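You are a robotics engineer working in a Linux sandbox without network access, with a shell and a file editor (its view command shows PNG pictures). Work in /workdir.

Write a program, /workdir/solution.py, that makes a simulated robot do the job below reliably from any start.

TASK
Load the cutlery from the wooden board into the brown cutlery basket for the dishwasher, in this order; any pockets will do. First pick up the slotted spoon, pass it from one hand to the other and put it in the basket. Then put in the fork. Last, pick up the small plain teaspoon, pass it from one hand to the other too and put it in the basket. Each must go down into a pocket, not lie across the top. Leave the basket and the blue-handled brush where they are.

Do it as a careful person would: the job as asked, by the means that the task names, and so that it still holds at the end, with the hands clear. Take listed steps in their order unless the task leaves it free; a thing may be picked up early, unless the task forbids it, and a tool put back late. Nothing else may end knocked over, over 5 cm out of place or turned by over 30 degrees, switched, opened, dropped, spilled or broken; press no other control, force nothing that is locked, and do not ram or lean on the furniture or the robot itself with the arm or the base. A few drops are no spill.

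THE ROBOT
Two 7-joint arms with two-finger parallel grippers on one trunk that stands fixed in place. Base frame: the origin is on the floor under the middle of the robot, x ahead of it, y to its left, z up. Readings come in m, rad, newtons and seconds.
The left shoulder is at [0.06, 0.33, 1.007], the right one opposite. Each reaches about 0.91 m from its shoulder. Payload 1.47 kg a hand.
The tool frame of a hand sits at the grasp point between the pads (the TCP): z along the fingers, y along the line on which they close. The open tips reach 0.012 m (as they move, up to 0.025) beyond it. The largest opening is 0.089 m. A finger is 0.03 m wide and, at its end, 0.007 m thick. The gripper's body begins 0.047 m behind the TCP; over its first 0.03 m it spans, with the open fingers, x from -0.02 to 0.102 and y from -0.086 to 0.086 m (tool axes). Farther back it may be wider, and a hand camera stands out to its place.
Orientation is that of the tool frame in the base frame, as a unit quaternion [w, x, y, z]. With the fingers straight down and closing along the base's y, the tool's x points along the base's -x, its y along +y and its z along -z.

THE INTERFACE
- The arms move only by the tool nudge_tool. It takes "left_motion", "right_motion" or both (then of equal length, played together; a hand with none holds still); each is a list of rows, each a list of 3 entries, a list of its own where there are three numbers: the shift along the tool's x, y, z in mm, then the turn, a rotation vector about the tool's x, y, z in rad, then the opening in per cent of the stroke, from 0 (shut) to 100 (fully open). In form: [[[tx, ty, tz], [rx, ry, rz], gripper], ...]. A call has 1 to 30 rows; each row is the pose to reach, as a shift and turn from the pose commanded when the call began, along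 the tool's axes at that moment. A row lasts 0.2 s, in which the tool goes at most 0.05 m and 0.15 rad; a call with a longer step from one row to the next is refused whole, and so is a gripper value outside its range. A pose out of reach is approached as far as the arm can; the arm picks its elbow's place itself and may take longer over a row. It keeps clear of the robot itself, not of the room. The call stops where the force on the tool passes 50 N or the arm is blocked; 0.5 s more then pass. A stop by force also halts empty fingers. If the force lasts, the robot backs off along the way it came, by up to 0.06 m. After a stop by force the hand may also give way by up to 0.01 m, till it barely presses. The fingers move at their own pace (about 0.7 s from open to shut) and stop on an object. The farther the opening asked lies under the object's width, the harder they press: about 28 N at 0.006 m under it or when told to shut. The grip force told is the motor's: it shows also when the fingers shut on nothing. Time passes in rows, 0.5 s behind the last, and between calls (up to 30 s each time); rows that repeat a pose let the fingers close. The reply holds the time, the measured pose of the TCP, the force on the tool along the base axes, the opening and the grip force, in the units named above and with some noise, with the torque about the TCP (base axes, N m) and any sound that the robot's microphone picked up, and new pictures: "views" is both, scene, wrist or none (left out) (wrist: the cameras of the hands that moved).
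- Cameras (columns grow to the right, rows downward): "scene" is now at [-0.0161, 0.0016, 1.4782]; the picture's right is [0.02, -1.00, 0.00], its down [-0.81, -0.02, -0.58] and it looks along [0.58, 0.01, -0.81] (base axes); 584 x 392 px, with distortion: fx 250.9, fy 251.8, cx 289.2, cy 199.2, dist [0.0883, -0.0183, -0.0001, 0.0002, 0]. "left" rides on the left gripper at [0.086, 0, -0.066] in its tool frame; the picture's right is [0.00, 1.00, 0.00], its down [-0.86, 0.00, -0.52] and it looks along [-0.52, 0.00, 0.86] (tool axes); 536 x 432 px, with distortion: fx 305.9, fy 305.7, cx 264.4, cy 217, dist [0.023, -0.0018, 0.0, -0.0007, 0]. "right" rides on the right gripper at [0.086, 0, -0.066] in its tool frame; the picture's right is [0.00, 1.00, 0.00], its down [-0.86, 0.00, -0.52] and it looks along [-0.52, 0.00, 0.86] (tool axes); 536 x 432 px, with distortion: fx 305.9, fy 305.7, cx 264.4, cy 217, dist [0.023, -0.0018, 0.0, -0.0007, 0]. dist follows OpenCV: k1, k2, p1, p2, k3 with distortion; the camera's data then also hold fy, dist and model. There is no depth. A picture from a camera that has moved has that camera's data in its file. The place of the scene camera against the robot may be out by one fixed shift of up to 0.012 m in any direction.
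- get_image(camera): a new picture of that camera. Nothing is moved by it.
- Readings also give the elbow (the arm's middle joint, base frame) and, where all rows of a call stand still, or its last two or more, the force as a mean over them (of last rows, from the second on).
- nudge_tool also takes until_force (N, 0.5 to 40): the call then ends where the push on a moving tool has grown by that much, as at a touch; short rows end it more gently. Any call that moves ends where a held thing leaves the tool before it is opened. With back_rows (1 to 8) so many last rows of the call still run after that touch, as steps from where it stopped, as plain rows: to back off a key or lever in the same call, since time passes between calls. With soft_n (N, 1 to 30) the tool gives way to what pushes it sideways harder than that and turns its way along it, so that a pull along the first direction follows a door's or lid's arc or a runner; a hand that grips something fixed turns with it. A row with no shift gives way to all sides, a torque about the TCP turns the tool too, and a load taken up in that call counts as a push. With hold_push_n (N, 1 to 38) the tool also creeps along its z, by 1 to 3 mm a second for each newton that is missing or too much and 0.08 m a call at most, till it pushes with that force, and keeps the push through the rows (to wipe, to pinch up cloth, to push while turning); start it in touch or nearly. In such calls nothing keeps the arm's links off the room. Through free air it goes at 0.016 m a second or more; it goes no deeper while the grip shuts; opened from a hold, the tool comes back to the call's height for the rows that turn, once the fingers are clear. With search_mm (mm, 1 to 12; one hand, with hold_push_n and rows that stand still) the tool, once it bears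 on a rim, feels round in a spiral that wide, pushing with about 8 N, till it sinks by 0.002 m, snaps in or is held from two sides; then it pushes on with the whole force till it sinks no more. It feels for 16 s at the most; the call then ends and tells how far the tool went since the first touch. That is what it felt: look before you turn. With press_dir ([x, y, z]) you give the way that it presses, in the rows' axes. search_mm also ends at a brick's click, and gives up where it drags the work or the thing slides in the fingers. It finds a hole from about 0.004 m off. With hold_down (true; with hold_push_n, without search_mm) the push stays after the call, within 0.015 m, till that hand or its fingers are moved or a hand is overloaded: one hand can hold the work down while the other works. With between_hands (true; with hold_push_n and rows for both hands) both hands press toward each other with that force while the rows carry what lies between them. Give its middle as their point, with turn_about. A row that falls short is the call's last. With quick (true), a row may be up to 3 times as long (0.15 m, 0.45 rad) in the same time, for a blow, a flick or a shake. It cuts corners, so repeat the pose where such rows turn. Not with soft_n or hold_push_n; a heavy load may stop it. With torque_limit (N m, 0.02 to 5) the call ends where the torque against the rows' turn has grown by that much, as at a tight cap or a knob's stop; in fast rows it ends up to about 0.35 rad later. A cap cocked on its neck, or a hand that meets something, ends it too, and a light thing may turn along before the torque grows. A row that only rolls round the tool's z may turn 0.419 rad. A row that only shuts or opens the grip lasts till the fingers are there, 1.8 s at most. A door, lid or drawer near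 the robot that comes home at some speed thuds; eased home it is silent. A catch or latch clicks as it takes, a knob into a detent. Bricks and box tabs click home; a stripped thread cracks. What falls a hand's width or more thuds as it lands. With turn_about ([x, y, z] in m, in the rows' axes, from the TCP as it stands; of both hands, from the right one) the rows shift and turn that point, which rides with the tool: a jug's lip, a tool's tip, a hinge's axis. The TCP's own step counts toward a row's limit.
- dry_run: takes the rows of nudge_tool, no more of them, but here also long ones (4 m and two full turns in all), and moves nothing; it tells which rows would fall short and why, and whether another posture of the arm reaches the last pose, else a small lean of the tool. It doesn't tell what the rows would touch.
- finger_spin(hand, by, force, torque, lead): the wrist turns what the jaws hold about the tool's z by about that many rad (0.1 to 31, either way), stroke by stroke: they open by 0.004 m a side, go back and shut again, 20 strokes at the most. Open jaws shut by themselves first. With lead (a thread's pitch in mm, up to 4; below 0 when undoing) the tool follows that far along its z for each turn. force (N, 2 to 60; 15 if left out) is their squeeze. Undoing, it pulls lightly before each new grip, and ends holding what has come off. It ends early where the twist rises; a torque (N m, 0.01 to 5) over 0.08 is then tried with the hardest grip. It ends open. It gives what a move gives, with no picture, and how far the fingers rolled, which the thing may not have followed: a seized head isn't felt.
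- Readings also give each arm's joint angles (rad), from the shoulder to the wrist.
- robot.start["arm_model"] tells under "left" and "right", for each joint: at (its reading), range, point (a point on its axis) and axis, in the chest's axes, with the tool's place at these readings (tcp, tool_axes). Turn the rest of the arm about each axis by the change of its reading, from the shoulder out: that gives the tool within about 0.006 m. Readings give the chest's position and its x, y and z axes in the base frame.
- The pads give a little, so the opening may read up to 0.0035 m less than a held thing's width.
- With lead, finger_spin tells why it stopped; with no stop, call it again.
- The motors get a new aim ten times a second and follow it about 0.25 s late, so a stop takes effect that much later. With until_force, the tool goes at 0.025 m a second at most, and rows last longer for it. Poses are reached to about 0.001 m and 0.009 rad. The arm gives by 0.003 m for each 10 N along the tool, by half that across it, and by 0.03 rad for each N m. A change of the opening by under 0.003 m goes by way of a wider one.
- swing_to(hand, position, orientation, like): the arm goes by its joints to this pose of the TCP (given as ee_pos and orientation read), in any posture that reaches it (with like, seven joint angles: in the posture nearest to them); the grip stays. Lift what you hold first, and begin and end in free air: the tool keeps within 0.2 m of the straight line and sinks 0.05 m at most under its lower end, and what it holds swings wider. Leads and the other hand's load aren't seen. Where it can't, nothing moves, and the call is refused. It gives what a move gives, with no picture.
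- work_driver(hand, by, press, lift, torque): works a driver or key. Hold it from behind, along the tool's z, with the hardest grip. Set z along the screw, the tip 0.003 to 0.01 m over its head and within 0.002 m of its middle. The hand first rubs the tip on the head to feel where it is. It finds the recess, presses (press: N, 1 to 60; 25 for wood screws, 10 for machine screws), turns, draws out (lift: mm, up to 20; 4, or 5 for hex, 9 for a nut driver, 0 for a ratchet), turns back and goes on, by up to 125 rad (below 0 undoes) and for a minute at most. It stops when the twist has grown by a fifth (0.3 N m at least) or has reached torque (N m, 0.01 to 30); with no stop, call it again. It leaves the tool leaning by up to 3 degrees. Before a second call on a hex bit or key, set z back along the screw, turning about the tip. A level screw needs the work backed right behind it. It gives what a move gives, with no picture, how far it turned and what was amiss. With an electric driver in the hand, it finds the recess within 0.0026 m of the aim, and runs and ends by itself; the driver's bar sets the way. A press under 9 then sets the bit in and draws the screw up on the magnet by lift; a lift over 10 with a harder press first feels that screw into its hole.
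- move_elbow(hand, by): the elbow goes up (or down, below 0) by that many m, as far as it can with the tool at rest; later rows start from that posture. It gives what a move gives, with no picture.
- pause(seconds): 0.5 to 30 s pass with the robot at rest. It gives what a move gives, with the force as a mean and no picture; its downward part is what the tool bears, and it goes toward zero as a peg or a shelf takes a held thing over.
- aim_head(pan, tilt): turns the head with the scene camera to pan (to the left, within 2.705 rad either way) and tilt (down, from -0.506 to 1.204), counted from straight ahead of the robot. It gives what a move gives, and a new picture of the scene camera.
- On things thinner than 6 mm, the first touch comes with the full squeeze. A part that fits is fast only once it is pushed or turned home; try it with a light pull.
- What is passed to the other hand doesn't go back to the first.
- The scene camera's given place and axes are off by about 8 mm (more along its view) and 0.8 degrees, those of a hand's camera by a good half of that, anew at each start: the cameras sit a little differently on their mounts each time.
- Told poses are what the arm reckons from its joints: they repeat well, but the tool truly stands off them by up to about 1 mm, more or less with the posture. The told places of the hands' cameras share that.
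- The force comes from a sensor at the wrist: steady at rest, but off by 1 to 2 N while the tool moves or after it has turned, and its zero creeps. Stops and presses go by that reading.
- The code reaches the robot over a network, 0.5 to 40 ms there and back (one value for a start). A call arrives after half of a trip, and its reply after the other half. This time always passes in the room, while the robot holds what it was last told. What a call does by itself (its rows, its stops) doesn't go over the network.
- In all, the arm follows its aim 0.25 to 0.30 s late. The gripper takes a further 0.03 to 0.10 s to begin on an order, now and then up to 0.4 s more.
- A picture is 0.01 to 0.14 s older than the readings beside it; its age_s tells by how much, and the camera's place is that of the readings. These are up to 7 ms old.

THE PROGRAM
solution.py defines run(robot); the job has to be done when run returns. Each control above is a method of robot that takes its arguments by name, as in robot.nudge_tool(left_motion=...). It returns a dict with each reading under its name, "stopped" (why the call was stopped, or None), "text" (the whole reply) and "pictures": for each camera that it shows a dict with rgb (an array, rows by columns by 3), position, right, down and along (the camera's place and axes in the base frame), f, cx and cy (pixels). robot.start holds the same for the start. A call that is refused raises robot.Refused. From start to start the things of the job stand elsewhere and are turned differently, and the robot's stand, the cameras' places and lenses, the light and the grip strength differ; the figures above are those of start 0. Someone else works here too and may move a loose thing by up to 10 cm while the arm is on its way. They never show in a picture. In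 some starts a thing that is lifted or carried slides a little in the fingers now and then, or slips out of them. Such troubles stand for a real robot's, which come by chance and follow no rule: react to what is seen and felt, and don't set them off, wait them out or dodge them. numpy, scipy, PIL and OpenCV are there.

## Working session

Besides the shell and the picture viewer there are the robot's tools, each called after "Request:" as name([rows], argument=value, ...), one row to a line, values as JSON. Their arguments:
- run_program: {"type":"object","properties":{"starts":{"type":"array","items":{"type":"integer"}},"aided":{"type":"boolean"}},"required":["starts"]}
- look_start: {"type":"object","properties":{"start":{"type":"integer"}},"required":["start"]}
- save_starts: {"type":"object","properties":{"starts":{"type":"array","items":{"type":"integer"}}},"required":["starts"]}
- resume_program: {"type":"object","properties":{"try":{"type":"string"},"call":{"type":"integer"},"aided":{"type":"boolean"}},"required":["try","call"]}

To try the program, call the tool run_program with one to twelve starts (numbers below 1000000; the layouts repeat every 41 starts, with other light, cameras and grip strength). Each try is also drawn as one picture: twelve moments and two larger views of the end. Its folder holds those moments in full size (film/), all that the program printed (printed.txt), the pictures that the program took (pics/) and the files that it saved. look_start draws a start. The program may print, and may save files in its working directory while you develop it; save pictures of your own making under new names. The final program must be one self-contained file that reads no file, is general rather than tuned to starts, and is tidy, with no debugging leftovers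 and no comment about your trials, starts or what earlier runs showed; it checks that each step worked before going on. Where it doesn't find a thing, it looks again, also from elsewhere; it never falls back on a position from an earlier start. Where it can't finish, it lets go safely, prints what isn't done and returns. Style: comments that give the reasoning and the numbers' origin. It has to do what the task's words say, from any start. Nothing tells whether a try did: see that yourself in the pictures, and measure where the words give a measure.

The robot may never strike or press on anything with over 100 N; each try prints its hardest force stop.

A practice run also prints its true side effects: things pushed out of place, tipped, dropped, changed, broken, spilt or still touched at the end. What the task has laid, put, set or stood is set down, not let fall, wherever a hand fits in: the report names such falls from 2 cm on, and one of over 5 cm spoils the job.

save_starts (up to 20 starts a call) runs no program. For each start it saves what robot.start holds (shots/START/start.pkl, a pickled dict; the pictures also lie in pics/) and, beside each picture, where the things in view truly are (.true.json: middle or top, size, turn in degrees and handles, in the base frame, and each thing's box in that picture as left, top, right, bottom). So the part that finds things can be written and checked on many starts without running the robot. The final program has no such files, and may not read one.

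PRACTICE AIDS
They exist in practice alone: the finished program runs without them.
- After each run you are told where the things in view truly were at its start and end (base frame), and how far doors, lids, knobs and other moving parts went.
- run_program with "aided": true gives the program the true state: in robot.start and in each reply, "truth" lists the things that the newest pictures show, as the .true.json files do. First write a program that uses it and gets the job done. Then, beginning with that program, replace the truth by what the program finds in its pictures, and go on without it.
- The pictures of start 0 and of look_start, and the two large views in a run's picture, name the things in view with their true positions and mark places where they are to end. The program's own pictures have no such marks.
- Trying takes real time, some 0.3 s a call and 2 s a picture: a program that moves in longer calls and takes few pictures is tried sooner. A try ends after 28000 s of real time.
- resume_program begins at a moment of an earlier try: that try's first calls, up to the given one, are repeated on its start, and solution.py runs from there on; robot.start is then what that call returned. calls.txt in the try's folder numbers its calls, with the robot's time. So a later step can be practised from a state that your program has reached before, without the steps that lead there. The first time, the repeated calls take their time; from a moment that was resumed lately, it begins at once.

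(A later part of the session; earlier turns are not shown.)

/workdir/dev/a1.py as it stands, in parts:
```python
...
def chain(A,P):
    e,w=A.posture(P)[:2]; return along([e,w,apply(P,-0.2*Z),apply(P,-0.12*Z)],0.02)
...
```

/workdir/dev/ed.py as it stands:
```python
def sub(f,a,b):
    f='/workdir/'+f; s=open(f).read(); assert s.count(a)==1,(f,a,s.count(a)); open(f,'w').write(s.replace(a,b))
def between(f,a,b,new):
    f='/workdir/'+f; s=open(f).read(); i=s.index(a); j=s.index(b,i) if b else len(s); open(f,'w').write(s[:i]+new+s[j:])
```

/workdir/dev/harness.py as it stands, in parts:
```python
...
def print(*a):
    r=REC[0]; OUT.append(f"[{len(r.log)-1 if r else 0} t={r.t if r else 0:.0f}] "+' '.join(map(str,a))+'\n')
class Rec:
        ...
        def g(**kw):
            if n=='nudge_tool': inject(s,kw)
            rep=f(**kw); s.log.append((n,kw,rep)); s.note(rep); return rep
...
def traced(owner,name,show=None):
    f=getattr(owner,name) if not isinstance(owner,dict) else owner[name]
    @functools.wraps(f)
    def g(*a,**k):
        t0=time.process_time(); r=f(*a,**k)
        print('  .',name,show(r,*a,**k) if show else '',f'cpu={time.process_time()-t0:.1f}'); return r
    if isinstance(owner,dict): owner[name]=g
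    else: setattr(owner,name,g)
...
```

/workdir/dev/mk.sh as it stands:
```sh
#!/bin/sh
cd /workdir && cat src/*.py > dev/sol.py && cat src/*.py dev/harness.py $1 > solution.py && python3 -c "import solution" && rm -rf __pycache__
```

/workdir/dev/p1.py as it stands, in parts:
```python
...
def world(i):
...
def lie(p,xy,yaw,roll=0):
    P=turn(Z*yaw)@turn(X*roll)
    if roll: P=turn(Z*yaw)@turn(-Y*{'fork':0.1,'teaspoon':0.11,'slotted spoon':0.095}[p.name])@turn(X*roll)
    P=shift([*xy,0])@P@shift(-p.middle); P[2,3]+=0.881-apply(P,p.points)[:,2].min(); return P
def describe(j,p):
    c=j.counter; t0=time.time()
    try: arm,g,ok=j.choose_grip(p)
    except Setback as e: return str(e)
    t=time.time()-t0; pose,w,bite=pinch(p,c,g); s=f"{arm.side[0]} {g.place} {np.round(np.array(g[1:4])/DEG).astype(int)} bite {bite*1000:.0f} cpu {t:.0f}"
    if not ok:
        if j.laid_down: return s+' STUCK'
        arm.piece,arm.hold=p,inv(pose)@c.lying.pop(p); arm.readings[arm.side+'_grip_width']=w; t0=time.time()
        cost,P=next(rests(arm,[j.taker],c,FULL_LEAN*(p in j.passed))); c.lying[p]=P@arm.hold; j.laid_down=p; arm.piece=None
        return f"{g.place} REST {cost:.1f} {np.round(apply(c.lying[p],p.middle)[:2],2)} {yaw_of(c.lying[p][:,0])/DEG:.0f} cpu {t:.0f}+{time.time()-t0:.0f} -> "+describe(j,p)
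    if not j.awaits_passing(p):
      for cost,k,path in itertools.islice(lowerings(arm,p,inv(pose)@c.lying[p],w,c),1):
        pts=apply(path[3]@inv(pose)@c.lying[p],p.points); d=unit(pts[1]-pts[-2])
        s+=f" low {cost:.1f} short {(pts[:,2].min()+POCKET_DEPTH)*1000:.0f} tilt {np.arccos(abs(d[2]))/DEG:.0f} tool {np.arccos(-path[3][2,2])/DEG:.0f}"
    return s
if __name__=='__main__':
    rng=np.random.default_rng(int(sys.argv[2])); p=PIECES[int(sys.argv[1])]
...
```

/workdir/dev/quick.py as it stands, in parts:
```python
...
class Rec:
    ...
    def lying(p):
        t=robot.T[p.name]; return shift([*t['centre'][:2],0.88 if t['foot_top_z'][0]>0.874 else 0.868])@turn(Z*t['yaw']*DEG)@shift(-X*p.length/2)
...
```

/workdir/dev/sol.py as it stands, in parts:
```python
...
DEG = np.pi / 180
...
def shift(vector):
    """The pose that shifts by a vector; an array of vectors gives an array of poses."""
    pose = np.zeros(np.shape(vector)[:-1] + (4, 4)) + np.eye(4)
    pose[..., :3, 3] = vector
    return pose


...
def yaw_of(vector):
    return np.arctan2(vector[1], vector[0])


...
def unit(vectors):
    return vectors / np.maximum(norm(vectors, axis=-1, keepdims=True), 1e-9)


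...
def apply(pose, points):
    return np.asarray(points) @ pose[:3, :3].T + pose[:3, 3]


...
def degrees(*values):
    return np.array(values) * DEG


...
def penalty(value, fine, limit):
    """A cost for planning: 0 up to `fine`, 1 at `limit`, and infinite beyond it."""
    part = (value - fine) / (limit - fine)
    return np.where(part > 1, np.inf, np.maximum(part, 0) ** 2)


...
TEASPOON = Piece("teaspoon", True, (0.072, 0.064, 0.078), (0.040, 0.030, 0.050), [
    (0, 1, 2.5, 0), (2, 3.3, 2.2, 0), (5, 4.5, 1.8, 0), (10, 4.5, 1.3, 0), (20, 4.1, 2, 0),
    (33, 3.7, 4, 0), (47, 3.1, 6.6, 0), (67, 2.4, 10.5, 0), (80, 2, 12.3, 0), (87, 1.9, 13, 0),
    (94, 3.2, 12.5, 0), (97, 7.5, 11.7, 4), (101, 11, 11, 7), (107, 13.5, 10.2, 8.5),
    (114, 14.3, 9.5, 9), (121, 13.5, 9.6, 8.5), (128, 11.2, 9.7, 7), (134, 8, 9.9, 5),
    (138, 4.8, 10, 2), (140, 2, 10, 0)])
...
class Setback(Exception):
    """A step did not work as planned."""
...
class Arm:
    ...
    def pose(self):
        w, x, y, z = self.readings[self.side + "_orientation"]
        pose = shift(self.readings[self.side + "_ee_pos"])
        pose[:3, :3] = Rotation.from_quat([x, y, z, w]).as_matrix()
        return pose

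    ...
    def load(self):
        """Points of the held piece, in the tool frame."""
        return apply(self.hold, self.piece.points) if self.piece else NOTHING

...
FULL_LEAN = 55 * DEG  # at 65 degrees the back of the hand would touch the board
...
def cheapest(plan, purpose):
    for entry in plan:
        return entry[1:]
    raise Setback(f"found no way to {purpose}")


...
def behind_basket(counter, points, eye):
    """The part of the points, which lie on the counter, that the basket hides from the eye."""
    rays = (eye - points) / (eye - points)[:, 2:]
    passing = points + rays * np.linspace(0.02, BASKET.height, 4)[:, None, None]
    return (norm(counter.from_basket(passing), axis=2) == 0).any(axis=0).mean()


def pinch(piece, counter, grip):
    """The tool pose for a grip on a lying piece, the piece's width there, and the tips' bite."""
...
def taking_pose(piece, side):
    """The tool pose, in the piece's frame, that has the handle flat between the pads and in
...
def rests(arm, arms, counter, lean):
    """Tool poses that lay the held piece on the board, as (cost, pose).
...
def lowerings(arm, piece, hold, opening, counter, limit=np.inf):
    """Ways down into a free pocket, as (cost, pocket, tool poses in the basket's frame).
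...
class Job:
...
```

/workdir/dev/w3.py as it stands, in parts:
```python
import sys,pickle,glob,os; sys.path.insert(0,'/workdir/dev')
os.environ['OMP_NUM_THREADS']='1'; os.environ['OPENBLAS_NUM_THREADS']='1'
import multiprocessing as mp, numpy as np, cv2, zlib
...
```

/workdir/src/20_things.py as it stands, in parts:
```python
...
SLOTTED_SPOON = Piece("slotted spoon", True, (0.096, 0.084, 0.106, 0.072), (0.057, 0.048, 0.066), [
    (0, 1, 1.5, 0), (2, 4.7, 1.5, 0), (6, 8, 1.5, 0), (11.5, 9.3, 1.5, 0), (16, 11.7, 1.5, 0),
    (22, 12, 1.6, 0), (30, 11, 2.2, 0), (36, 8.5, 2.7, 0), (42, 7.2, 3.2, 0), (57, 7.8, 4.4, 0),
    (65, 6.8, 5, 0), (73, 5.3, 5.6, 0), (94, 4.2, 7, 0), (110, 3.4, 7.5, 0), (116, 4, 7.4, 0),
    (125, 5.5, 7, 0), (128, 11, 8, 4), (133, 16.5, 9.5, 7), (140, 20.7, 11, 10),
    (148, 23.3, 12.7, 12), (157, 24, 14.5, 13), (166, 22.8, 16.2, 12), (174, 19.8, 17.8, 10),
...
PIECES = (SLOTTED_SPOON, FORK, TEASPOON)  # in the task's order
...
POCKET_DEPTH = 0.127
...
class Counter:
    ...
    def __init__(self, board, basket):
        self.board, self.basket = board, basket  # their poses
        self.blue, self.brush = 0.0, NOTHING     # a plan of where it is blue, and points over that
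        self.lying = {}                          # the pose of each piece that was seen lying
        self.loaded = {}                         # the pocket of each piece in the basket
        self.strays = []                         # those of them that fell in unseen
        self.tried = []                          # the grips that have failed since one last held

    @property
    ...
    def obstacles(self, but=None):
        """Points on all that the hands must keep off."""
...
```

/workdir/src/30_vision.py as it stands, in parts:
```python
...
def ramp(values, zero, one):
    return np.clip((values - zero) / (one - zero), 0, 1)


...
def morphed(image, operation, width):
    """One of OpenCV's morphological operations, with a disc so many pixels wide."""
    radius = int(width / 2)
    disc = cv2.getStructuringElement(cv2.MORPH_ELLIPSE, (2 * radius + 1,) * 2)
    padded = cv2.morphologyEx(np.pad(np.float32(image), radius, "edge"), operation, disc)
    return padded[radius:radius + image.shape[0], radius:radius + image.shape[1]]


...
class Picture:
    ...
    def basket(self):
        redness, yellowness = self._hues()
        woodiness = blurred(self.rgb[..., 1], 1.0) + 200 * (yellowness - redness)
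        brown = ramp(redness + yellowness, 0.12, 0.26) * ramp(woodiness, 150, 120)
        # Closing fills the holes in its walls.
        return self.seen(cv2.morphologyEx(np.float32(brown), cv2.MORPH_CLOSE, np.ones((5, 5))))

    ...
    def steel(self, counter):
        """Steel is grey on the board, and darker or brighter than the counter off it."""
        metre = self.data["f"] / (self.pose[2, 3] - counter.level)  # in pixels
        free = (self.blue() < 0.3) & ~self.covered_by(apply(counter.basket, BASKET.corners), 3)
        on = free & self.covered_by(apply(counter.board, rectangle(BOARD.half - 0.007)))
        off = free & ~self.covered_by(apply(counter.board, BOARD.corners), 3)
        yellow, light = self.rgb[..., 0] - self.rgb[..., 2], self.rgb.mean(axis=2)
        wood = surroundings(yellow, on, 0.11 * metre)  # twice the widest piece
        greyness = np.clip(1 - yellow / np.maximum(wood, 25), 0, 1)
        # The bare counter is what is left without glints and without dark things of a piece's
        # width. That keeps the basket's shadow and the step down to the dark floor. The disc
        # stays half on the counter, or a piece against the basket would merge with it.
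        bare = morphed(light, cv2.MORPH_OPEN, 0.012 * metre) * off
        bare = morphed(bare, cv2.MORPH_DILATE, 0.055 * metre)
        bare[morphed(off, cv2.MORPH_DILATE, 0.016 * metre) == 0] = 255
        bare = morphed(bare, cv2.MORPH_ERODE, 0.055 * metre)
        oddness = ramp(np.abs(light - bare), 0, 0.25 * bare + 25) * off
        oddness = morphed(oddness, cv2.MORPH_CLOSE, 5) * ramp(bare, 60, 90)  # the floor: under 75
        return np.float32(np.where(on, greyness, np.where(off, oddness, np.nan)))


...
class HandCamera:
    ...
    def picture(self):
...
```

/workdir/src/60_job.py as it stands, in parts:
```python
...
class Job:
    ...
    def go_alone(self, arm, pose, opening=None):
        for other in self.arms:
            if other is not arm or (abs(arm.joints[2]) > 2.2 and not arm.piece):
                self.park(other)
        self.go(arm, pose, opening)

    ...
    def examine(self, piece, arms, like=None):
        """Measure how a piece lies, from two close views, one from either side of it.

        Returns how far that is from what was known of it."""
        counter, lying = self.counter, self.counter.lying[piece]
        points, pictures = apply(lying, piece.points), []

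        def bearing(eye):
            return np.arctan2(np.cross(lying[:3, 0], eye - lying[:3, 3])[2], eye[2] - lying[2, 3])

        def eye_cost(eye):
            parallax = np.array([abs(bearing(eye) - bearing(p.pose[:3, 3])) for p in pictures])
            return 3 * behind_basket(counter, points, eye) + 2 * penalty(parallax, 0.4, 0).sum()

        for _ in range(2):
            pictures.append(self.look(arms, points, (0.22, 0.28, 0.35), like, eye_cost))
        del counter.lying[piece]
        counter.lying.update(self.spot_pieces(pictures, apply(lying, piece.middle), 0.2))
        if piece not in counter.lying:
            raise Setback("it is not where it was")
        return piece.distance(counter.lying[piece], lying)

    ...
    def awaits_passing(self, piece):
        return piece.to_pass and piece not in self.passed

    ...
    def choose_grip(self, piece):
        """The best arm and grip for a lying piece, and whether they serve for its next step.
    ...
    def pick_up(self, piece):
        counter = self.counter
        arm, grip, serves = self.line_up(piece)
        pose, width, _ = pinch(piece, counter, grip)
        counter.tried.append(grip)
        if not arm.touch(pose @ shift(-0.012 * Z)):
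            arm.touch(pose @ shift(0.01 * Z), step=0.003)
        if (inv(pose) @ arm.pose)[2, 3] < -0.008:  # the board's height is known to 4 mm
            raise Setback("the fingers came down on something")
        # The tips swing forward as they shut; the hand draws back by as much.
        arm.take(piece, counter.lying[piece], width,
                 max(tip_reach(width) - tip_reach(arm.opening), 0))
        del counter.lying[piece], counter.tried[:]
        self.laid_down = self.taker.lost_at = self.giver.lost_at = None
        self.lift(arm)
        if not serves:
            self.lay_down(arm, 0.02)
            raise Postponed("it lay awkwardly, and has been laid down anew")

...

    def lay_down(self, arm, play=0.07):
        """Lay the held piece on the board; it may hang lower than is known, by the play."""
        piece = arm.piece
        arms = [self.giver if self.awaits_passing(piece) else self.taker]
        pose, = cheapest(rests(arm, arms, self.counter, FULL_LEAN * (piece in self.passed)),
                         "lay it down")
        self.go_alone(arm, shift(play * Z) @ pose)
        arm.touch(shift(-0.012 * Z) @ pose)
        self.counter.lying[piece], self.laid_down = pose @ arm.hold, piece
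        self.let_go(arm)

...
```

```bash
cd /workdir/dev; python3 - <<'E'
import pickle,numpy as np
R=pickle.load(open('w3.pkl','rb'))
for off in(0,1):
  for flat in(1,0):
    S=[r for r in R if r[3]==off and (r[4]['tilt']<20)==flat]; print('off',off,'flat',flat,len(S))
    for k in R[0][5]:
        E=[];miss=0
        for r in S:
            f=r[5][k]
            if f is None: miss+=1; continue
            e,x,z=f; n=np.cross([0,0,1],x); tilt=np.degrees(np.arccos(z[2]))
            E.append((abs(e@n)*1e3,abs(e@x)*1e3,abs(e[2])*1e3,abs(tilt-r[4]['tilt']),abs((np.degrees(np.arctan2(x[1],x[0]))-r[4]['yaw']+180)%360-180)))
        E=np.array(E); print(f'  {k:5}','miss',miss,'med',np.median(E,0).round(1),'90',np.percentile(E,90,axis=0).round(1),'max',E.max(0).round(0),'flips',(E[:,3]>60).sum())
E
```

```text
off 0 flat 1 39
  A     miss 0 med [0.5 0.7 3.5 1.1 0.3] 90 [1.1 1.7 4.5 5.8 0.8] max [ 1.  3.  8. 10.  2.] flips 0
  r12   miss 0 med [0.5 0.7 3.5 1.1 0.3] 90 [1.1 1.7 4.5 5.8 0.8] max [ 1.  3.  8. 10.  2.] flips 0
  r16g  miss 0 med [0.6 0.7 3.5 1.6 0.4] 90 [1.3 1.9 4.8 6.3 0.9] max [ 1.  3.  8. 11.  2.] flips 0
off 0 flat 0 11
  A     miss 0 med [0.5 0.7 3.3 1.  1.6] 90 [1.7 2.9 4.2 2.7 2.4] max [2. 4. 4. 3. 2.] flips 0
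  r12   miss 0 med [0.5 0.7 3.3 1.  1.6] 90 [1.7 2.9 4.2 2.7 2.4] max [2. 4. 4. 3. 2.] flips 0
  r16g  miss 0 med [0.4 0.5 3.8 1.1 1.3] 90 [1.7 3.1 4.2 1.7 2.3] max [2. 3. 4. 2. 2.] flips 0
off 1 flat 1 109
  A     miss 10 med [0.8 0.8 2.4 1.4 0.4] 90 [ 1.6  2.   4.5 12.5  1. ] max [  3.   4.   8. 175.   2.] flips 1
  r12   miss 0 med [0.8 1.  2.7 1.3 0.5] 90 [ 1.8  2.3  4.9 12.4  1.1] max [ 3.  5.  6. 84.  6.] flips 1
  r16g  miss 0 med [0.8 1.1 2.7 1.5 0.5] 90 [ 1.8  2.4  4.7 12.6  1.1] max [  3.   5.   6. 153.   6.] flips 2
off 1 flat 0 24
  A     miss 3 med [0.6 1.  3.1 1.7 0.9] 90 [  1.5   2.6   5.1 112.    2.7] max [  2.   3.   6. 171.   3.] flips 4
  r12   miss 0 med [0.6 0.8 2.  1.6 0.9] 90 [  1.3   4.    4.7 112.3   2.6] max [  2.   5.   7. 113.   3.] flips 5
  r16g  miss 0 med [0.6 0.8 2.3 1.7 0.6] 90 [ 1.2  2.6  5.2 82.8  2.2] max [  2.   4.   6. 112.   3.] flips 3
```

```bash
cd /workdir; python3 - <<'E'
import sys; sys.path.insert(0,'dev')
from ed import *
sub('src/30_vision.py','''        oddness = ramp(np.abs(light - bare), 0, 0.25 * bare + 25) * off
        oddness = morphed(oddness, cv2.MORPH_CLOSE, 5) * ramp(bare, 60, 90)  # the floor: under 75
''','''        oddness = ramp(np.abs(light - bare), 0.1 * bare, 0.3 * bare + 25) * off
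        # Closing fills the patches where a bowl is as grey as the counter. The floor reads under 75.
        oddness = morphed(oddness, cv2.MORPH_CLOSE, 0.012 * metre) * ramp(bare, 60, 90)
''')
sub('src/30_vision.py','as grey as the counter. The floor reads under 75.','as grey as the counter. The floor is under 75.')
sub('src/20_things.py','''        self.tried = []                          # the grips that have failed since one last held
''','''        self.tried, self.eyes = [], []           # the grips and viewpoints since a grip last held
''')
sub('src/60_job.py','''        """Measure how a piece lies, from two close views, one from either side of it.

        Returns how far that is from what was known of it."""''','''        """Measure how a piece lies, from two close views, one from either side of it. Glints
        change with the view, so each further look is from elsewhere.

        Returns how far that is from what was known of it."""''')
sub('src/60_job.py','''            return 3 * behind_basket(counter, points, eye) + 2 * penalty(parallax, 0.4, 0).sum()
''','''            return (3 * behind_basket(counter, points, eye) + 2 * penalty(parallax, 0.4, 0).sum()
                    + 0.2 * sum(norm(eye - earlier) < 0.05 for earlier in counter.eyes))
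''')
sub('src/60_job.py','''        del counter.lying[piece]
        counter.lying.update(''','''        counter.eyes += [picture.pose[:3, 3] for picture in pictures]
        del counter.lying[piece]
        counter.lying.update(''')
sub('src/60_job.py','del counter.lying[piece], counter.tried[:]','del counter.lying[piece], counter.tried[:], counter.eyes[:]')
between('src/60_job.py','''        piece = arm.piece
        arms = [self.giver if''','''        self.go_alone(arm, shift(play * Z) @ pose)''','''        piece, pose = arm.piece, self.choose_rest(arm)
''')
sub('src/60_job.py','''    def lay_down(self, arm, play=0.07):''','''    def choose_rest(self, arm):
        """Where to lay the held piece: if possible, where it suits the next grip. The more that
        grip leans, the deeper a spoon that has been passed will reach into a pocket."""
        follower = self.giver if self.awaits_passing(arm.piece) else self.taker
        leans = (FULL_LEAN, *degrees(40, 25, 0)) if arm.piece in self.passed else (0,)
        wishes = [*(([follower], lean) for lean in leans), ([], 0)]
        plans = (rests(arm, arms, self.counter, lean) for arms, lean in wishes)
        return cheapest(itertools.chain.from_iterable(plans), "lay it down")[0]

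    def lay_down(self, arm, play=0.07):''')
E
sed -n '/def choose_rest/,/def let_go/p' src/60_job.py; awk 'length>100' src/*.py; sh dev/mk.sh dev/x_gap.py
cat > dev/p3.py <<'E'
import os
os.environ['OMP_NUM_THREADS']='1'; os.environ['OPENBLAS_NUM_THREADS']='1'
from p1 import *
def describe(j,p,depth=0):
    c=j.counter; t0=time.time()
    def no(*a): raise Setback('NOGRIP')
    j.examine=no
    try: arm,g,ok=j.choose_grip(p)
    except Setback as e: return str(e)
    t=time.time()-t0; pose,w,bite=pinch(p,c,g); s=f"{arm.side[0]} {g.place} {np.round(np.array(g[1:4])/DEG).astype(int)}"
    if not ok:
        if depth>1: return s+' STUCK'
        arm.piece,arm.hold=p,inv(pose)@c.lying.pop(p); arm.readings[arm.side+'_grip_width']=w; t0=time.time()
        try: P=j.choose_rest(arm)
        except Setback as e: return str(e)
        c.lying[p]=P@arm.hold; j.laid_down=p; arm.piece=None
        return f"{g.place} REST {np.round(apply(c.lying[p],p.middle)[:2],2)} {yaw_of(c.lying[p][:,0])/DEG:.0f} cpu {t:.0f}+{time.time()-t0:.0f} -> "+describe(j,p,depth+1)
    if not j.awaits_passing(p):
      for cost,k,path in itertools.islice(lowerings(arm,p,inv(pose)@c.lying[p],w,c),1):
        pts=apply(path[3]@inv(pose)@c.lying[p],p.points); d=unit(pts[1]-pts[-2])
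        s+=f" low {cost:.1f} short {(pts[:,2].min()+POCKET_DEPTH)*1000:.0f} tilt {np.arccos(abs(d[2]))/DEG:.0f}"
    return s
def one(i):
    rng=np.random.default_rng(i+100*int(sys.argv[2])); p=PIECES[int(sys.argv[1])]
    j,T=world(i); c=j.counter; j.passed={q for q in PIECES if q.to_pass}
    for q in PIECES[:PIECES.index(p)]: c.loaded[q]=next(lowerings(j.taker,SLOTTED_SPOON,inv(taking_pose(SLOTTED_SPOON,1)),0.003,c))[1]
    for q in PIECES[PIECES.index(p)+1:]:
        if q.name in T: c.lying[q]=lie(q,T[q.name]['centre'][:2],T[q.name]['yaw']*DEG)
    ob=c.obstacles()
    for _ in range(100):
        xy=[min(c.board[0,3],0.6)+rng.normal()*0.05,c.basket[1,3]-0.33+rng.normal()*0.05]; yaw=rng.uniform(-180,180); roll=np.pi*(rng.random()<0.4)
        c.lying[p]=lie(p,xy,yaw*DEG,roll)
        if cdist(apply(c.lying[p],p.points)[:,:2],ob[:,:2]).min()>0.01: break
    return f"{i} {np.round(xy,2)} {round(yaw)} {'dn' if roll else 'up'} "+describe(j,p)
if __name__=='__main__':
    from multiprocessing import Pool
    with Pool(2) as P:
        for r in P.imap(one,range(40)): print(r,flush=True)
E
cd dev; time python3 p3.py 0 0
```

```text
    def choose_rest(self, arm):
        """Where to lay the held piece: if possible, where it suits the next grip. The more that
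        grip leans, the deeper a spoon that has been passed will reach into a pocket."""
        follower = self.giver if self.awaits_passing(arm.piece) else self.taker
        leans = (FULL_LEAN, *degrees(40, 25, 0)) if arm.piece in self.passed else (0,)
        wishes = [*(([follower], lean) for lean in leans), ([], 0)]
        plans = (rests(arm, arms, self.counter, lean) for arms, lean in wishes)
        return cheapest(itertools.chain.from_iterable(plans), "lay it down")[0]

    def lay_down(self, arm, play=0.07):
        """Lay the held piece on the board; it may hang lower than is known, by the play."""
        piece, pose = arm.piece, self.choose_rest(arm)
        self.go_alone(arm, shift(play * Z) @ pose)
        arm.touch(shift(-0.012 * Z) @ pose)
        self.counter.lying[piece], self.laid_down = pose @ arm.hold, piece
        self.let_go(arm)

    def let_go(self, arm):
0 [ 0.56 -0.2 ] -72 up l 0.048 [ 0 12  0] low 1.6 short 13 tilt 10
1 [ 0.62 -0.18] -128 up 0.096 REST [ 0.54 -0.16] 20 cpu 1+0 -> l 0.048 [180 -25   0] low 0.2 short 1 tilt 10
2 [0.69 0.19] -112 dn l 0.057 [180 -40 -10] low 0.4 short 1 tilt 10
3 [ 0.58 -0.24] -8 dn l 0.048 [180 -25   0] low 0.5 short 1 tilt 10
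4 [0.56 0.18] 171 dn l 0.048 [180   0   0] low 1.6 short 13 tilt 20
5 [0.66 0.28] -33 dn l 0.048 [ 0 12  0] low 1.1 short 13 tilt 10
6 [0.65 0.08] -47 dn l 0.048 [ 0 25  0] low 0.3 short 1 tilt 10
7 [ 0.57 -0.04] -178 up l 0.048 [180   0   0] low 1.9 short 24 tilt 20
8 [0.51 0.13] -65 up l 0.048 [180 -25   0] low 0.2 short 1 tilt 10
9 [0.55 0.13] 37 up l 0.048 [180 -25   0] low 0.2 short 1 tilt 10
10 [0.6 0.1] -124 dn l 0.057 [180 -40   0] low 0.5 short 1 tilt 10
11 [ 0.59 -0.01] 37 dn l 0.048 [180 -25   0] low 0.2 short 1 tilt 10
12 [0.59 0.03] -112 dn l 0.048 [ 0 25  0] low 0.3 short 1 tilt 10
13 [ 0.69 -0.03] 112 dn 0.096 REST [ 0.54 -0.05] 40 cpu 1+0 -> l 0.048 [ 0 25  0] low 0.2 short 1 tilt 10
14 [0.63 0.05] 73 up l 0.048 [ 0 25  0] low 0.5 short 1 tilt 10
15 [0.62 0.06] -61 up l 0.048 [ 0 12  0] low 1.4 short 13 tilt 10
16 [0.53 0.12] -146 dn l 0.057 [0 0 0] low 1.8 short 13 tilt 10
17 [ 0.66 -0.08] 21 dn l 0.048 [ 0 25  0] low 0.3 short 1 tilt 10
18 [0.7  0.12] 52 up l 0.057 [ 0 55  0] low 0.4 short 1 tilt 0
19 [0.58 0.01] -81 dn l 0.048 [ 0 25  0] low 0.3 short 1 tilt 10
20 [ 0.62 -0.13] -144 up 0.096 REST [ 0.54 -0.15] 20 cpu 1+0 -> l 0.048 [ 0 25  0] low 0.3 short 1 tilt 10
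21 [0.55 0.04] 76 dn l 0.048 [180 -25   0] low 0.2 short 1 tilt 10
22 [ 0.7  -0.01] -102 up 0.096 REST [ 0.54 -0.14] -0 cpu 1+0 -> l 0.048 [ 0 25  0] low 0.2 short 1 tilt 10
23 [0.62 0.19] -134 dn l 0.048 [0 0 0] low 1.3 short 13 tilt 0
24 [0.58 0.07] 135 dn l 0.048 [180   0   0] low 1.3 short 13 tilt 0
25 [ 0.58 -0.01] -102 dn l 0.048 [0 0 0] low 1.6 short 13 tilt 20
26 [ 0.5  -0.23] -156 up 0.096 REST [ 0.54 -0.2 ] 0 cpu 1+0 -> l 0.048 [ 0 55  0] low 0.2 short 1 tilt 10
27 [0.64 0.02] -176 dn l 0.048 [180  12   0] low 1.4 short 13 tilt 0
28 [ 0.64 -0.18] 167 dn 0.096 REST [ 0.64 -0.2 ] 160 cpu 0+1 -> l 0.057 [180  25 -22] low 3.7 short 24 tilt 30
29 [ 0.52 -0.11] 47 dn l 0.048 [ 0 25  0] low 0.2 short 1 tilt 10
30 [0.61 0.06] -147 up l 0.048 [180   0   0] low 1.9 short 24 tilt 20
31 [ 0.66 -0.04] 33 up l 0.048 [ 0 25  0] low 0.3 short 1 tilt 10
32 [ 0.57 -0.26] 168 up 0.096 REST [ 0.59 -0.24] 180 cpu 1+1 -> 0.096 REST [ 0.59 -0.24] 180 cpu 2+1 -> l 0.096 [180  40   0] STUCK
33 [ 0.62 -0.24] 147 dn 0.106 REST [ 0.59 -0.27] 140 cpu 1+1 -> 0.106 REST [ 0.59 -0.27] 140 cpu 3+1 -> l 0.106 [180  25   0] STUCK
34 [ 0.58 -0.09] -3 up l 0.048 [ 0 25  0] low 0.2 short 1 tilt 10
35 [ 0.56 -0.05] 113 dn l 0.048 [180   0   0] low 1.3 short 13 tilt 0
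36 [ 0.66 -0.02] 13 up l 0.048 [180 -25   0] low 0.2 short 1 tilt 10
37 [ 0.65 -0.07] 173 dn 0.096 REST [ 0.59 -0.21] 160 cpu 1+1 -> l 0.048 [180  25 -10] low 2.4 short 13 tilt 0
38 [0.55 0.08] 13 dn l 0.048 [ 0 12  0] low 1.1 short 13 tilt 10
39 [ 0.7  -0.03] 106 dn 0.096 REST [ 0.64 -0.17] 180 cpu 1+1 -> l 0.048 [180  25 -22] low 2.7 short 24 tilt 20
real	2m0.147s
user	3m39.808s
sys	0m0.855s
```

```bash
cd /workdir; cat > dev/x_bowl.py <<'E'

SLOTTED_SPOON.ends=(0.157,); TEASPOON.ends=(0.114,)
_po=Job.pass_over
def _pass(s,piece):
    _po(s,piece); raise Setback('BOWL test')
Job.pass_over=_pass
_rests=rests
def rests(arm,arms,counter,lean): return _rests(arm,arms,counter,-0.3*(lean>0))
_pi0=Job.put_in
traced(Arm,'release',lambda r,a:f"{a.side} asked {a.asked*1000-18:.1f}")
E
sh dev/mk.sh dev/x_bowl.py
```

```text
(no output)
```

Request:
run_program(starts=[5,9,12,15,33,17], aided=true)

```text
start 5: the program ran to its end; ended at 566 s after 302 calls; force stops 0; side effects: none; picture: runs/034_start5/film.png
truly, at the start (base frame, m): slotted spoon middle [0.655, 0.046, 0.89], turned 176.0 degrees; cutlery basket middle [0.641, 0.602, 0.934], turned -67.0 degrees; fork middle [0.57, 0.202, 0.89], turned 127.0 degrees; teaspoon middle [0.62, -0.024, 0.887], turned 0.0 degrees; large wooden board middle [0.64, -0.014, 0.874], turned -90.0 degrees; dish brush middle [0.64, -0.144, 0.9], turned 0.0 degrees
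truly, at the end (base frame, m): slotted spoon middle [0.617, 0.566, 0.954], turned 84.0 degrees; cutlery basket middle [0.641, 0.602, 0.934], turned -67.0 degrees; fork middle [0.583, 0.609, 0.96], turned -51.0 degrees; teaspoon middle [0.64, 0.229, 0.89], turned 80.0 degrees
truly, parts that move: top bench drawer unit drawer slides from 0 (shut) to 475 (open) mm: 0 at the start, 0 to 0 on the way, 0 at the end; second bench drawer unit drawer slides from 0 (shut) to 475 (open) mm: 0 at the start, 0 to 0 on the way, 0 at the end; left bench cupboard door turns from 0 (shut) to 108 (open) degrees: 0 at the start, 0 to 0 on the way, 0 at the end; green wash button slides from 0 (shut) to 4 (open) mm: -0 at the start, -0 to -0 on the way, -0 at the end; red stop button slides from 0 (shut) to 4 (open) mm: -0 at the start, -0 to -0 on the way, -0 at the end; main switch turns from 0 (shut) to 90 (open) degrees: 0 at the start, 0 to 0 on the way, 0 at the end; belt switch turns from 0 (shut) to 50 (open) degrees: 0 at the start, 0 to 0 on the way, 0 at the end

start 9: the program ran to its end; ended at 648 s after 373 calls; force stops 0; side effects: none; picture: runs/034_start9/film.png
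truly, at the start (base frame, m): slotted spoon middle [0.539, 0.048, 0.89], turned -166.0 degrees; cutlery basket middle [0.541, 0.443, 0.934], turned 83.0 degrees; fork middle [0.401, 0.168, 0.89], turned 89.0 degrees; teaspoon middle [0.57, -0.047, 0.887], turned 0.0 degrees; large wooden board middle [0.59, -0.037, 0.874], turned -90.0 degrees; dish brush middle [0.59, -0.167, 0.9], turned 0.0 degrees
truly, at the end (base frame, m): slotted spoon middle [0.574, 0.378, 0.966], turned -98.0 degrees; cutlery basket middle [0.541, 0.443, 0.934], turned 83.0 degrees; fork middle [0.504, 0.476, 0.939], turned -29.0 degrees; teaspoon middle [0.592, 0.086, 0.888], turned 39.0 degrees
truly, parts that move: top bench drawer unit drawer slides from 0 (shut) to 475 (open) mm: 0 at the start, 0 to 0 on the way, 0 at the end; left bench cupboard door turns from 0 (shut) to 108 (open) degrees: 0 at the start, 0 to 0 on the way, 0 at the end; second bench drawer unit drawer slides from 0 (shut) to 475 (open) mm: 0 at the start, 0 to 0 on the way, 0 at the end; third bench drawer unit drawer slides from 0 (shut) to 475 (open) mm: 0 at the start, 0 to 0 on the way, 0 at the end

start 12: the program ran to its end; ended at 476 s after 254 calls; force stops 0; side effects: none; picture: runs/034_start12/film.png
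truly, at the start (base frame, m): slotted spoon middle [0.589, -0.048, 0.89], turned 178.0 degrees; cutlery basket middle [0.581, 0.311, 0.934], turned -85.0 degrees; fork middle [0.461, -0.033, 0.89], turned 93.0 degrees; teaspoon middle [0.567, -0.22, 0.887], turned 0.0 degrees; large wooden board middle [0.587, -0.21, 0.874], turned -90.0 degrees
truly, at the end (base frame, m): slotted spoon middle [0.623, 0.375, 0.966], turned 95.0 degrees; cutlery basket middle [0.581, 0.311, 0.934], turned -85.0 degrees; fork middle [0.639, 0.284, 0.938], turned 31.0 degrees; teaspoon middle [0.435, 0.275, 0.939], turned 91.0 degrees
truly, parts that move: left bench cupboard door turns from 0 (shut) to 108 (open) degrees: 0 at the start, 0 to 0 on the way, 0 at the end; top bench drawer unit drawer slides from 0 (shut) to 475 (open) mm: 0 at the start, 0 to 0 on the way, 0 at the end; second bench drawer unit drawer slides from 0 (shut) to 475 (open) mm: 0 at the start, 0 to 0 on the way, 0 at the end; red stop button slides from 0 (shut) to 4 (open) mm: -0 at the start, -0 to -0 on the way, -0 at the end; green wash button slides from 0 (shut) to 4 (open) mm: -0 at the start, -0 to -0 on the way, -0 at the end; belt switch turns from 0 (shut) to 50 (open) degrees: 0 at the start, 0 to 0 on the way, 0 at the end; right bench cupboard door turns from 0 (shut) to 108 (open) degrees: 0 at the start, 0 to 0 on the way, 0 at the end

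start 15: the program ran to its end; ended at 560 s after 301 calls; force stops 0; side effects: none; picture: runs/034_start15/film.png
truly, at the start (base frame, m): slotted spoon middle [0.405, -0.124, 0.89], turned -82.0 degrees; cutlery basket middle [0.607, 0.303, 0.934], turned -61.0 degrees; fork middle [0.517, -0.03, 0.89], turned -94.0 degrees; teaspoon middle [0.57, -0.178, 0.887], turned 0.0 degrees; large wooden board middle [0.59, -0.168, 0.874], turned -90.0 degrees
truly, at the end (base frame, m): slotted spoon middle [0.622, 0.378, 0.965], turned 119.0 degrees; cutlery basket middle [0.607, 0.303, 0.934], turned -61.0 degrees; fork middle [0.509, 0.22, 0.956], turned 78.0 degrees; teaspoon middle [0.593, -0.049, 0.888], turned 60.0 degrees
truly, parts that move: top bench drawer unit drawer slides from 0 (shut) to 475 (open) mm: 0 at the start, 0 to 0 on the way, 0 at the end; left bench cupboard door turns from 0 (shut) to 108 (open) degrees: 0 at the start, 0 to 0 on the way, 0 at the end; second bench drawer unit drawer slides from 0 (shut) to 475 (open) mm: 0 at the start, 0 to 0 on the way, 0 at the end; red stop button slides from 0 (shut) to 4 (open) mm: -0 at the start, -0 to -0 on the way, -0 at the end; green wash button slides from 0 (shut) to 4 (open) mm: -0 at the start, -0 to -0 on the way, -0 at the end; belt switch turns from 0 (shut) to 50 (open) degrees: 0 at the start, 0 to 0 on the way, 0 at the end; main switch turns from 0 (shut) to 90 (open) degrees: 0 at the start, 0 to 0 on the way, 0 at the end

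start 33: the program ran to its end; ended at 447 s after 269 calls; force stops 0; side effects: none; picture: runs/034_start33/film.png
truly, at the start (base frame, m): slotted spoon middle [0.69, -0.265, 0.89], turned 13.0 degrees; cutlery basket middle [0.625, 0.122, 0.934], turned -53.0 degrees; fork middle [0.564, -0.147, 0.89], turned -175.0 degrees; teaspoon middle [0.67, -0.404, 0.887], turned 0.0 degrees
truly, at the end (base frame, m): slotted spoon middle [0.639, -0.217, 0.881], turned 0.0 degrees; cutlery basket middle [0.625, 0.122, 0.934], turned -53.0 degrees; fork middle [0.562, -0.148, 0.89], turned -177.0 degrees; teaspoon middle [0.67, -0.404, 0.887], turned 0.0 degrees
truly, parts that move: right bench cupboard door turns from 0 (shut) to 108 (open) degrees: 0 at the start, 0 to 0 on the way, 0 at the end

start 17: the program ran to its end; ended at 478 s after 274 calls; force stops 0; side effects: none; picture: runs/034_start17/film.png
truly, at the start (base frame, m): slotted spoon middle [0.559, -0.055, 0.89], turned 33.0 degrees; cutlery basket middle [0.676, 0.23, 0.934], turned -90.0 degrees; fork middle [0.532, 0.099, 0.89], turned 175.0 degrees; teaspoon middle [0.666, -0.17, 0.887], turned 0.0 degrees
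truly, at the end (base frame, m): slotted spoon middle [0.624, 0.28, 0.962], turned 90.0 degrees; cutlery basket middle [0.676, 0.23, 0.934], turned -90.0 degrees; fork middle [0.618, 0.178, 0.945], turned -109.0 degrees; teaspoon middle [0.584, -0.038, 0.888], turned 41.0 degrees
truly, parts that move: left bench cupboard door turns from 0 (shut) to 108 (open) degrees: 0 at the start, 0 to 0 on the way, 0 at the end; top bench drawer unit drawer slides from 0 (shut) to 475 (open) mm: 0 at the start, 0 to 0 on the way, 0 at the end; second bench drawer unit drawer slides from 0 (shut) to 475 (open) mm: 0 at the start, 0 to 0 on the way, 0 at the end; red stop button slides from 0 (shut) to 4 (open) mm: -0 at the start, -0 to -0 on the way, -0 at the end; main switch turns from 0 (shut) to 90 (open) degrees: 0 at the start, 0 to 0 on the way, 0 at the end
```

```bash
cd /workdir; for s in 5 9 12 15 33 17; do echo "== $s"; grep -E "BOWL|choose_grip left place 0.1[15][47]|take left slot|take left tea|release left|spoon:" runs/034_start$s/out.txt | sed 's/ *cpu=.*//; s/t=[0-9]*\] *\.*//; s/slotted spoon/ss/; s/side.lean.cant//' | cut -c1-70 | head -20 | tr '\n' ';'; echo; done
```

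```text
== 5
[46  take left ss w=2.9 at [574, 240, 1005];[48 ss: BOWL test;[56  release left asked 2.9;[57  choose_grip left place 0.157  [0.0, 0.0, 0.0] play 0.018;[63  choose_grip left place 0.157  [0.0, 0.0, 0.0] play 0.018;[75  take left ss w=48.0 at [614, 59, 903];[85  release left asked 48.0;[89 ss: in the basket;[112  release left asked 21.6;[142  take left teaspoon w=3.5 at [580, 215, 1014];[144 teaspoon: BOWL test;[152  release left asked 3.5;[153  choose_grip left place 0.114  [0.0, -40.0, 0.0] play 0.018;[159  choose_grip left place 0.114  [0.0, -40.0, 0.0] play 0.018;[171  take left teaspoon w=6.4 at [638, 234, 905];[176  release left asked 6.4;[177 teaspoon: it lay awkwardly, and has been laid down anew;[177  choose_grip left place 0.114  [0.0, -40.0, 0.0] play 0.018;[189  take left teaspoon w=6.7 at [636, 223, 905];[194  release left asked 6.7;
== 9
[48  take left ss w=2.9 at [531, 148, 1044];[50 ss: BOWL test;[58  release left asked 2.9;[59  choose_grip left place 0.157  [0.0, -12.0, 0.0] play 0.018;[65  choose_grip left place 0.157  [180.0, 0.0, 0.0] play 0.018;[77  take left ss w=48.1 at [616, 99, 904];[86  release left asked 48.1;[90 ss: in the basket;[136  release left asked 7.2;[158  release left asked 21.6;[186  take left teaspoon w=4.0 at [534, 132, 1015];[188 teaspoon: BOWL test;[198  release left asked 4.0;[199  choose_grip left place 0.114  [0.0, -40.0, -10.0] play 0.018;[205  choose_grip left place 0.114  [180.0, 25.0, 0.0] play 0.018;[218  take left teaspoon w=28.4 at [591, 86, 909];[221 teaspoon: it slipped out of the left hand;[222  release left asked 0.0;[249  take left teaspoon w=7.2 at [533, 103, 905];[255  release left asked 7.2;
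== 12
[47  take left ss w=2.9 at [548, 31, 1044];[49 ss: BOWL test;[58  release left asked 2.9;[59  choose_grip left place 0.157  [0.0, -25.0, 0.0] play 0.018;[65  choose_grip left place 0.157  [0.0, 0.0, 0.0] play 0.018;[77  take left ss w=47.2 at [607, 79, 903];[78 ss: it slipped out of the left hand;[79  release left asked 0.0;[96  choose_grip left place 0.157  [0.0, 0.0, 0.0] play 0.018;[111  release left asked 38.5;[111 ss: the left hand did not get the part that it went for;[112  release left asked 56.5;[113  choose_grip left place 0.157  [180.0, 0.0, 0.0] play 0.018;[132  take left ss w=10.8 at [559, 41, 905];[138  release left asked 10.8;[139 ss: it lay awkwardly, and has been laid down anew;[139  choose_grip left place 0.157  [180.0, 0.0, 0.0] play 0.018;[145  choose_grip left place 0.157  [180.0, 0.0, 0.0] play 0.018;[151  take left ss w=47.9 at [598, 33, 903];[161  release left asked 47.9;
== 15
[47  take left ss w=2.7 at [602, 11, 1044];[49 ss: BOWL test;[57  release left asked 2.7;[58  choose_grip left place 0.157  [180.0, 25.0, 0.0] play 0.018;[77  take left ss w=10.7 at [634, 67, 905];[82  release left asked 10.7;[83 ss: it lay awkwardly, and has been laid down anew;[83  choose_grip left place 0.157  [0.0, 0.0, 0.0] play 0.018;[89  choose_grip left place 0.157  [0.0, 0.0, 0.0] play 0.018;[95  take left ss w=48.0 at [653, 72, 904];[107  release left asked 48.0;[111 ss: in the basket;[168  take left teaspoon w=3.5 at [599, -3, 1015];[170 teaspoon: BOWL test;[178  release left asked 4.0;[179  choose_grip left place 0.114  [180.0, 40.0, 10.0] play 0.018;[197  take left teaspoon w=7.3 at [509, -74, 905];[202  release left asked 7.3;[203 teaspoon: it lay awkwardly, and has been laid down anew;[203  choose_grip left place 0.114  [180.0, 40.0, 0.0] play 0.018;
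== 33
[47  take left ss w=2.9 at [629, -156, 1043];[49 ss: BOWL test;[55 ss: it slipped out of the left hand;[56  release left asked 0.0;[100 ss: it lay differently at every look;[101  release left asked 71.0;[126  take left ss w=9.6 at [591, -188, 910];[131  release left asked 9.6;[132 ss: it lay awkwardly, and has been laid down anew;[150  take left ss w=9.6 at [584, -276, 910];[155  release left asked 9.6;[156 ss: it lay awkwardly, and has been laid down anew;[174  take left ss w=9.6 at [629, -217, 907];[179  release left asked 9.6;[180 ss: it lay awkwardly, and has been laid down anew;[192  take left ss w=9.6 at [629, -218, 907];[197  release left asked 9.6;[198 ss: it lay awkwardly, and has been laid down anew;[210  take left ss w=9.9 at [628, -218, 907];[215  release left asked 9.6;
== 17
[45  take left ss w=2.7 at [624, -37, 1046];[47 ss: BOWL test;[55  release left asked 2.7;[56  choose_grip left place 0.157  [180.0, 25.0, 10.0] play 0.018;[62  choose_grip left place 0.157  [0.0, 0.0, 0.0] play 0.018;[74  take left ss w=48.0 at [620, -14, 904];[84  release left asked 48.0;[94 ss: in the basket;[145  take left teaspoon w=3.6 at [626, -52, 1020];[147 teaspoon: BOWL test;[155  release left asked 3.6;[162  choose_grip left place 0.114  [0.0, -25.0, 0.0] play 0.018;[174  take left teaspoon w=7.2 at [548, -67, 906];[179  release left asked 7.2;[180 teaspoon: it lay awkwardly, and has been laid down anew;[180  choose_grip left place 0.114  [0.0, -25.0, -10.0] play 0.018;[192  take left teaspoon w=7.2 at [580, -43, 906];[197  release left asked 7.2;[198 teaspoon: it lay awkwardly, and has been laid down anew;[198  choose_grip left place 0.114  [180.0, 25.0, 10.0] play 0.018;
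```

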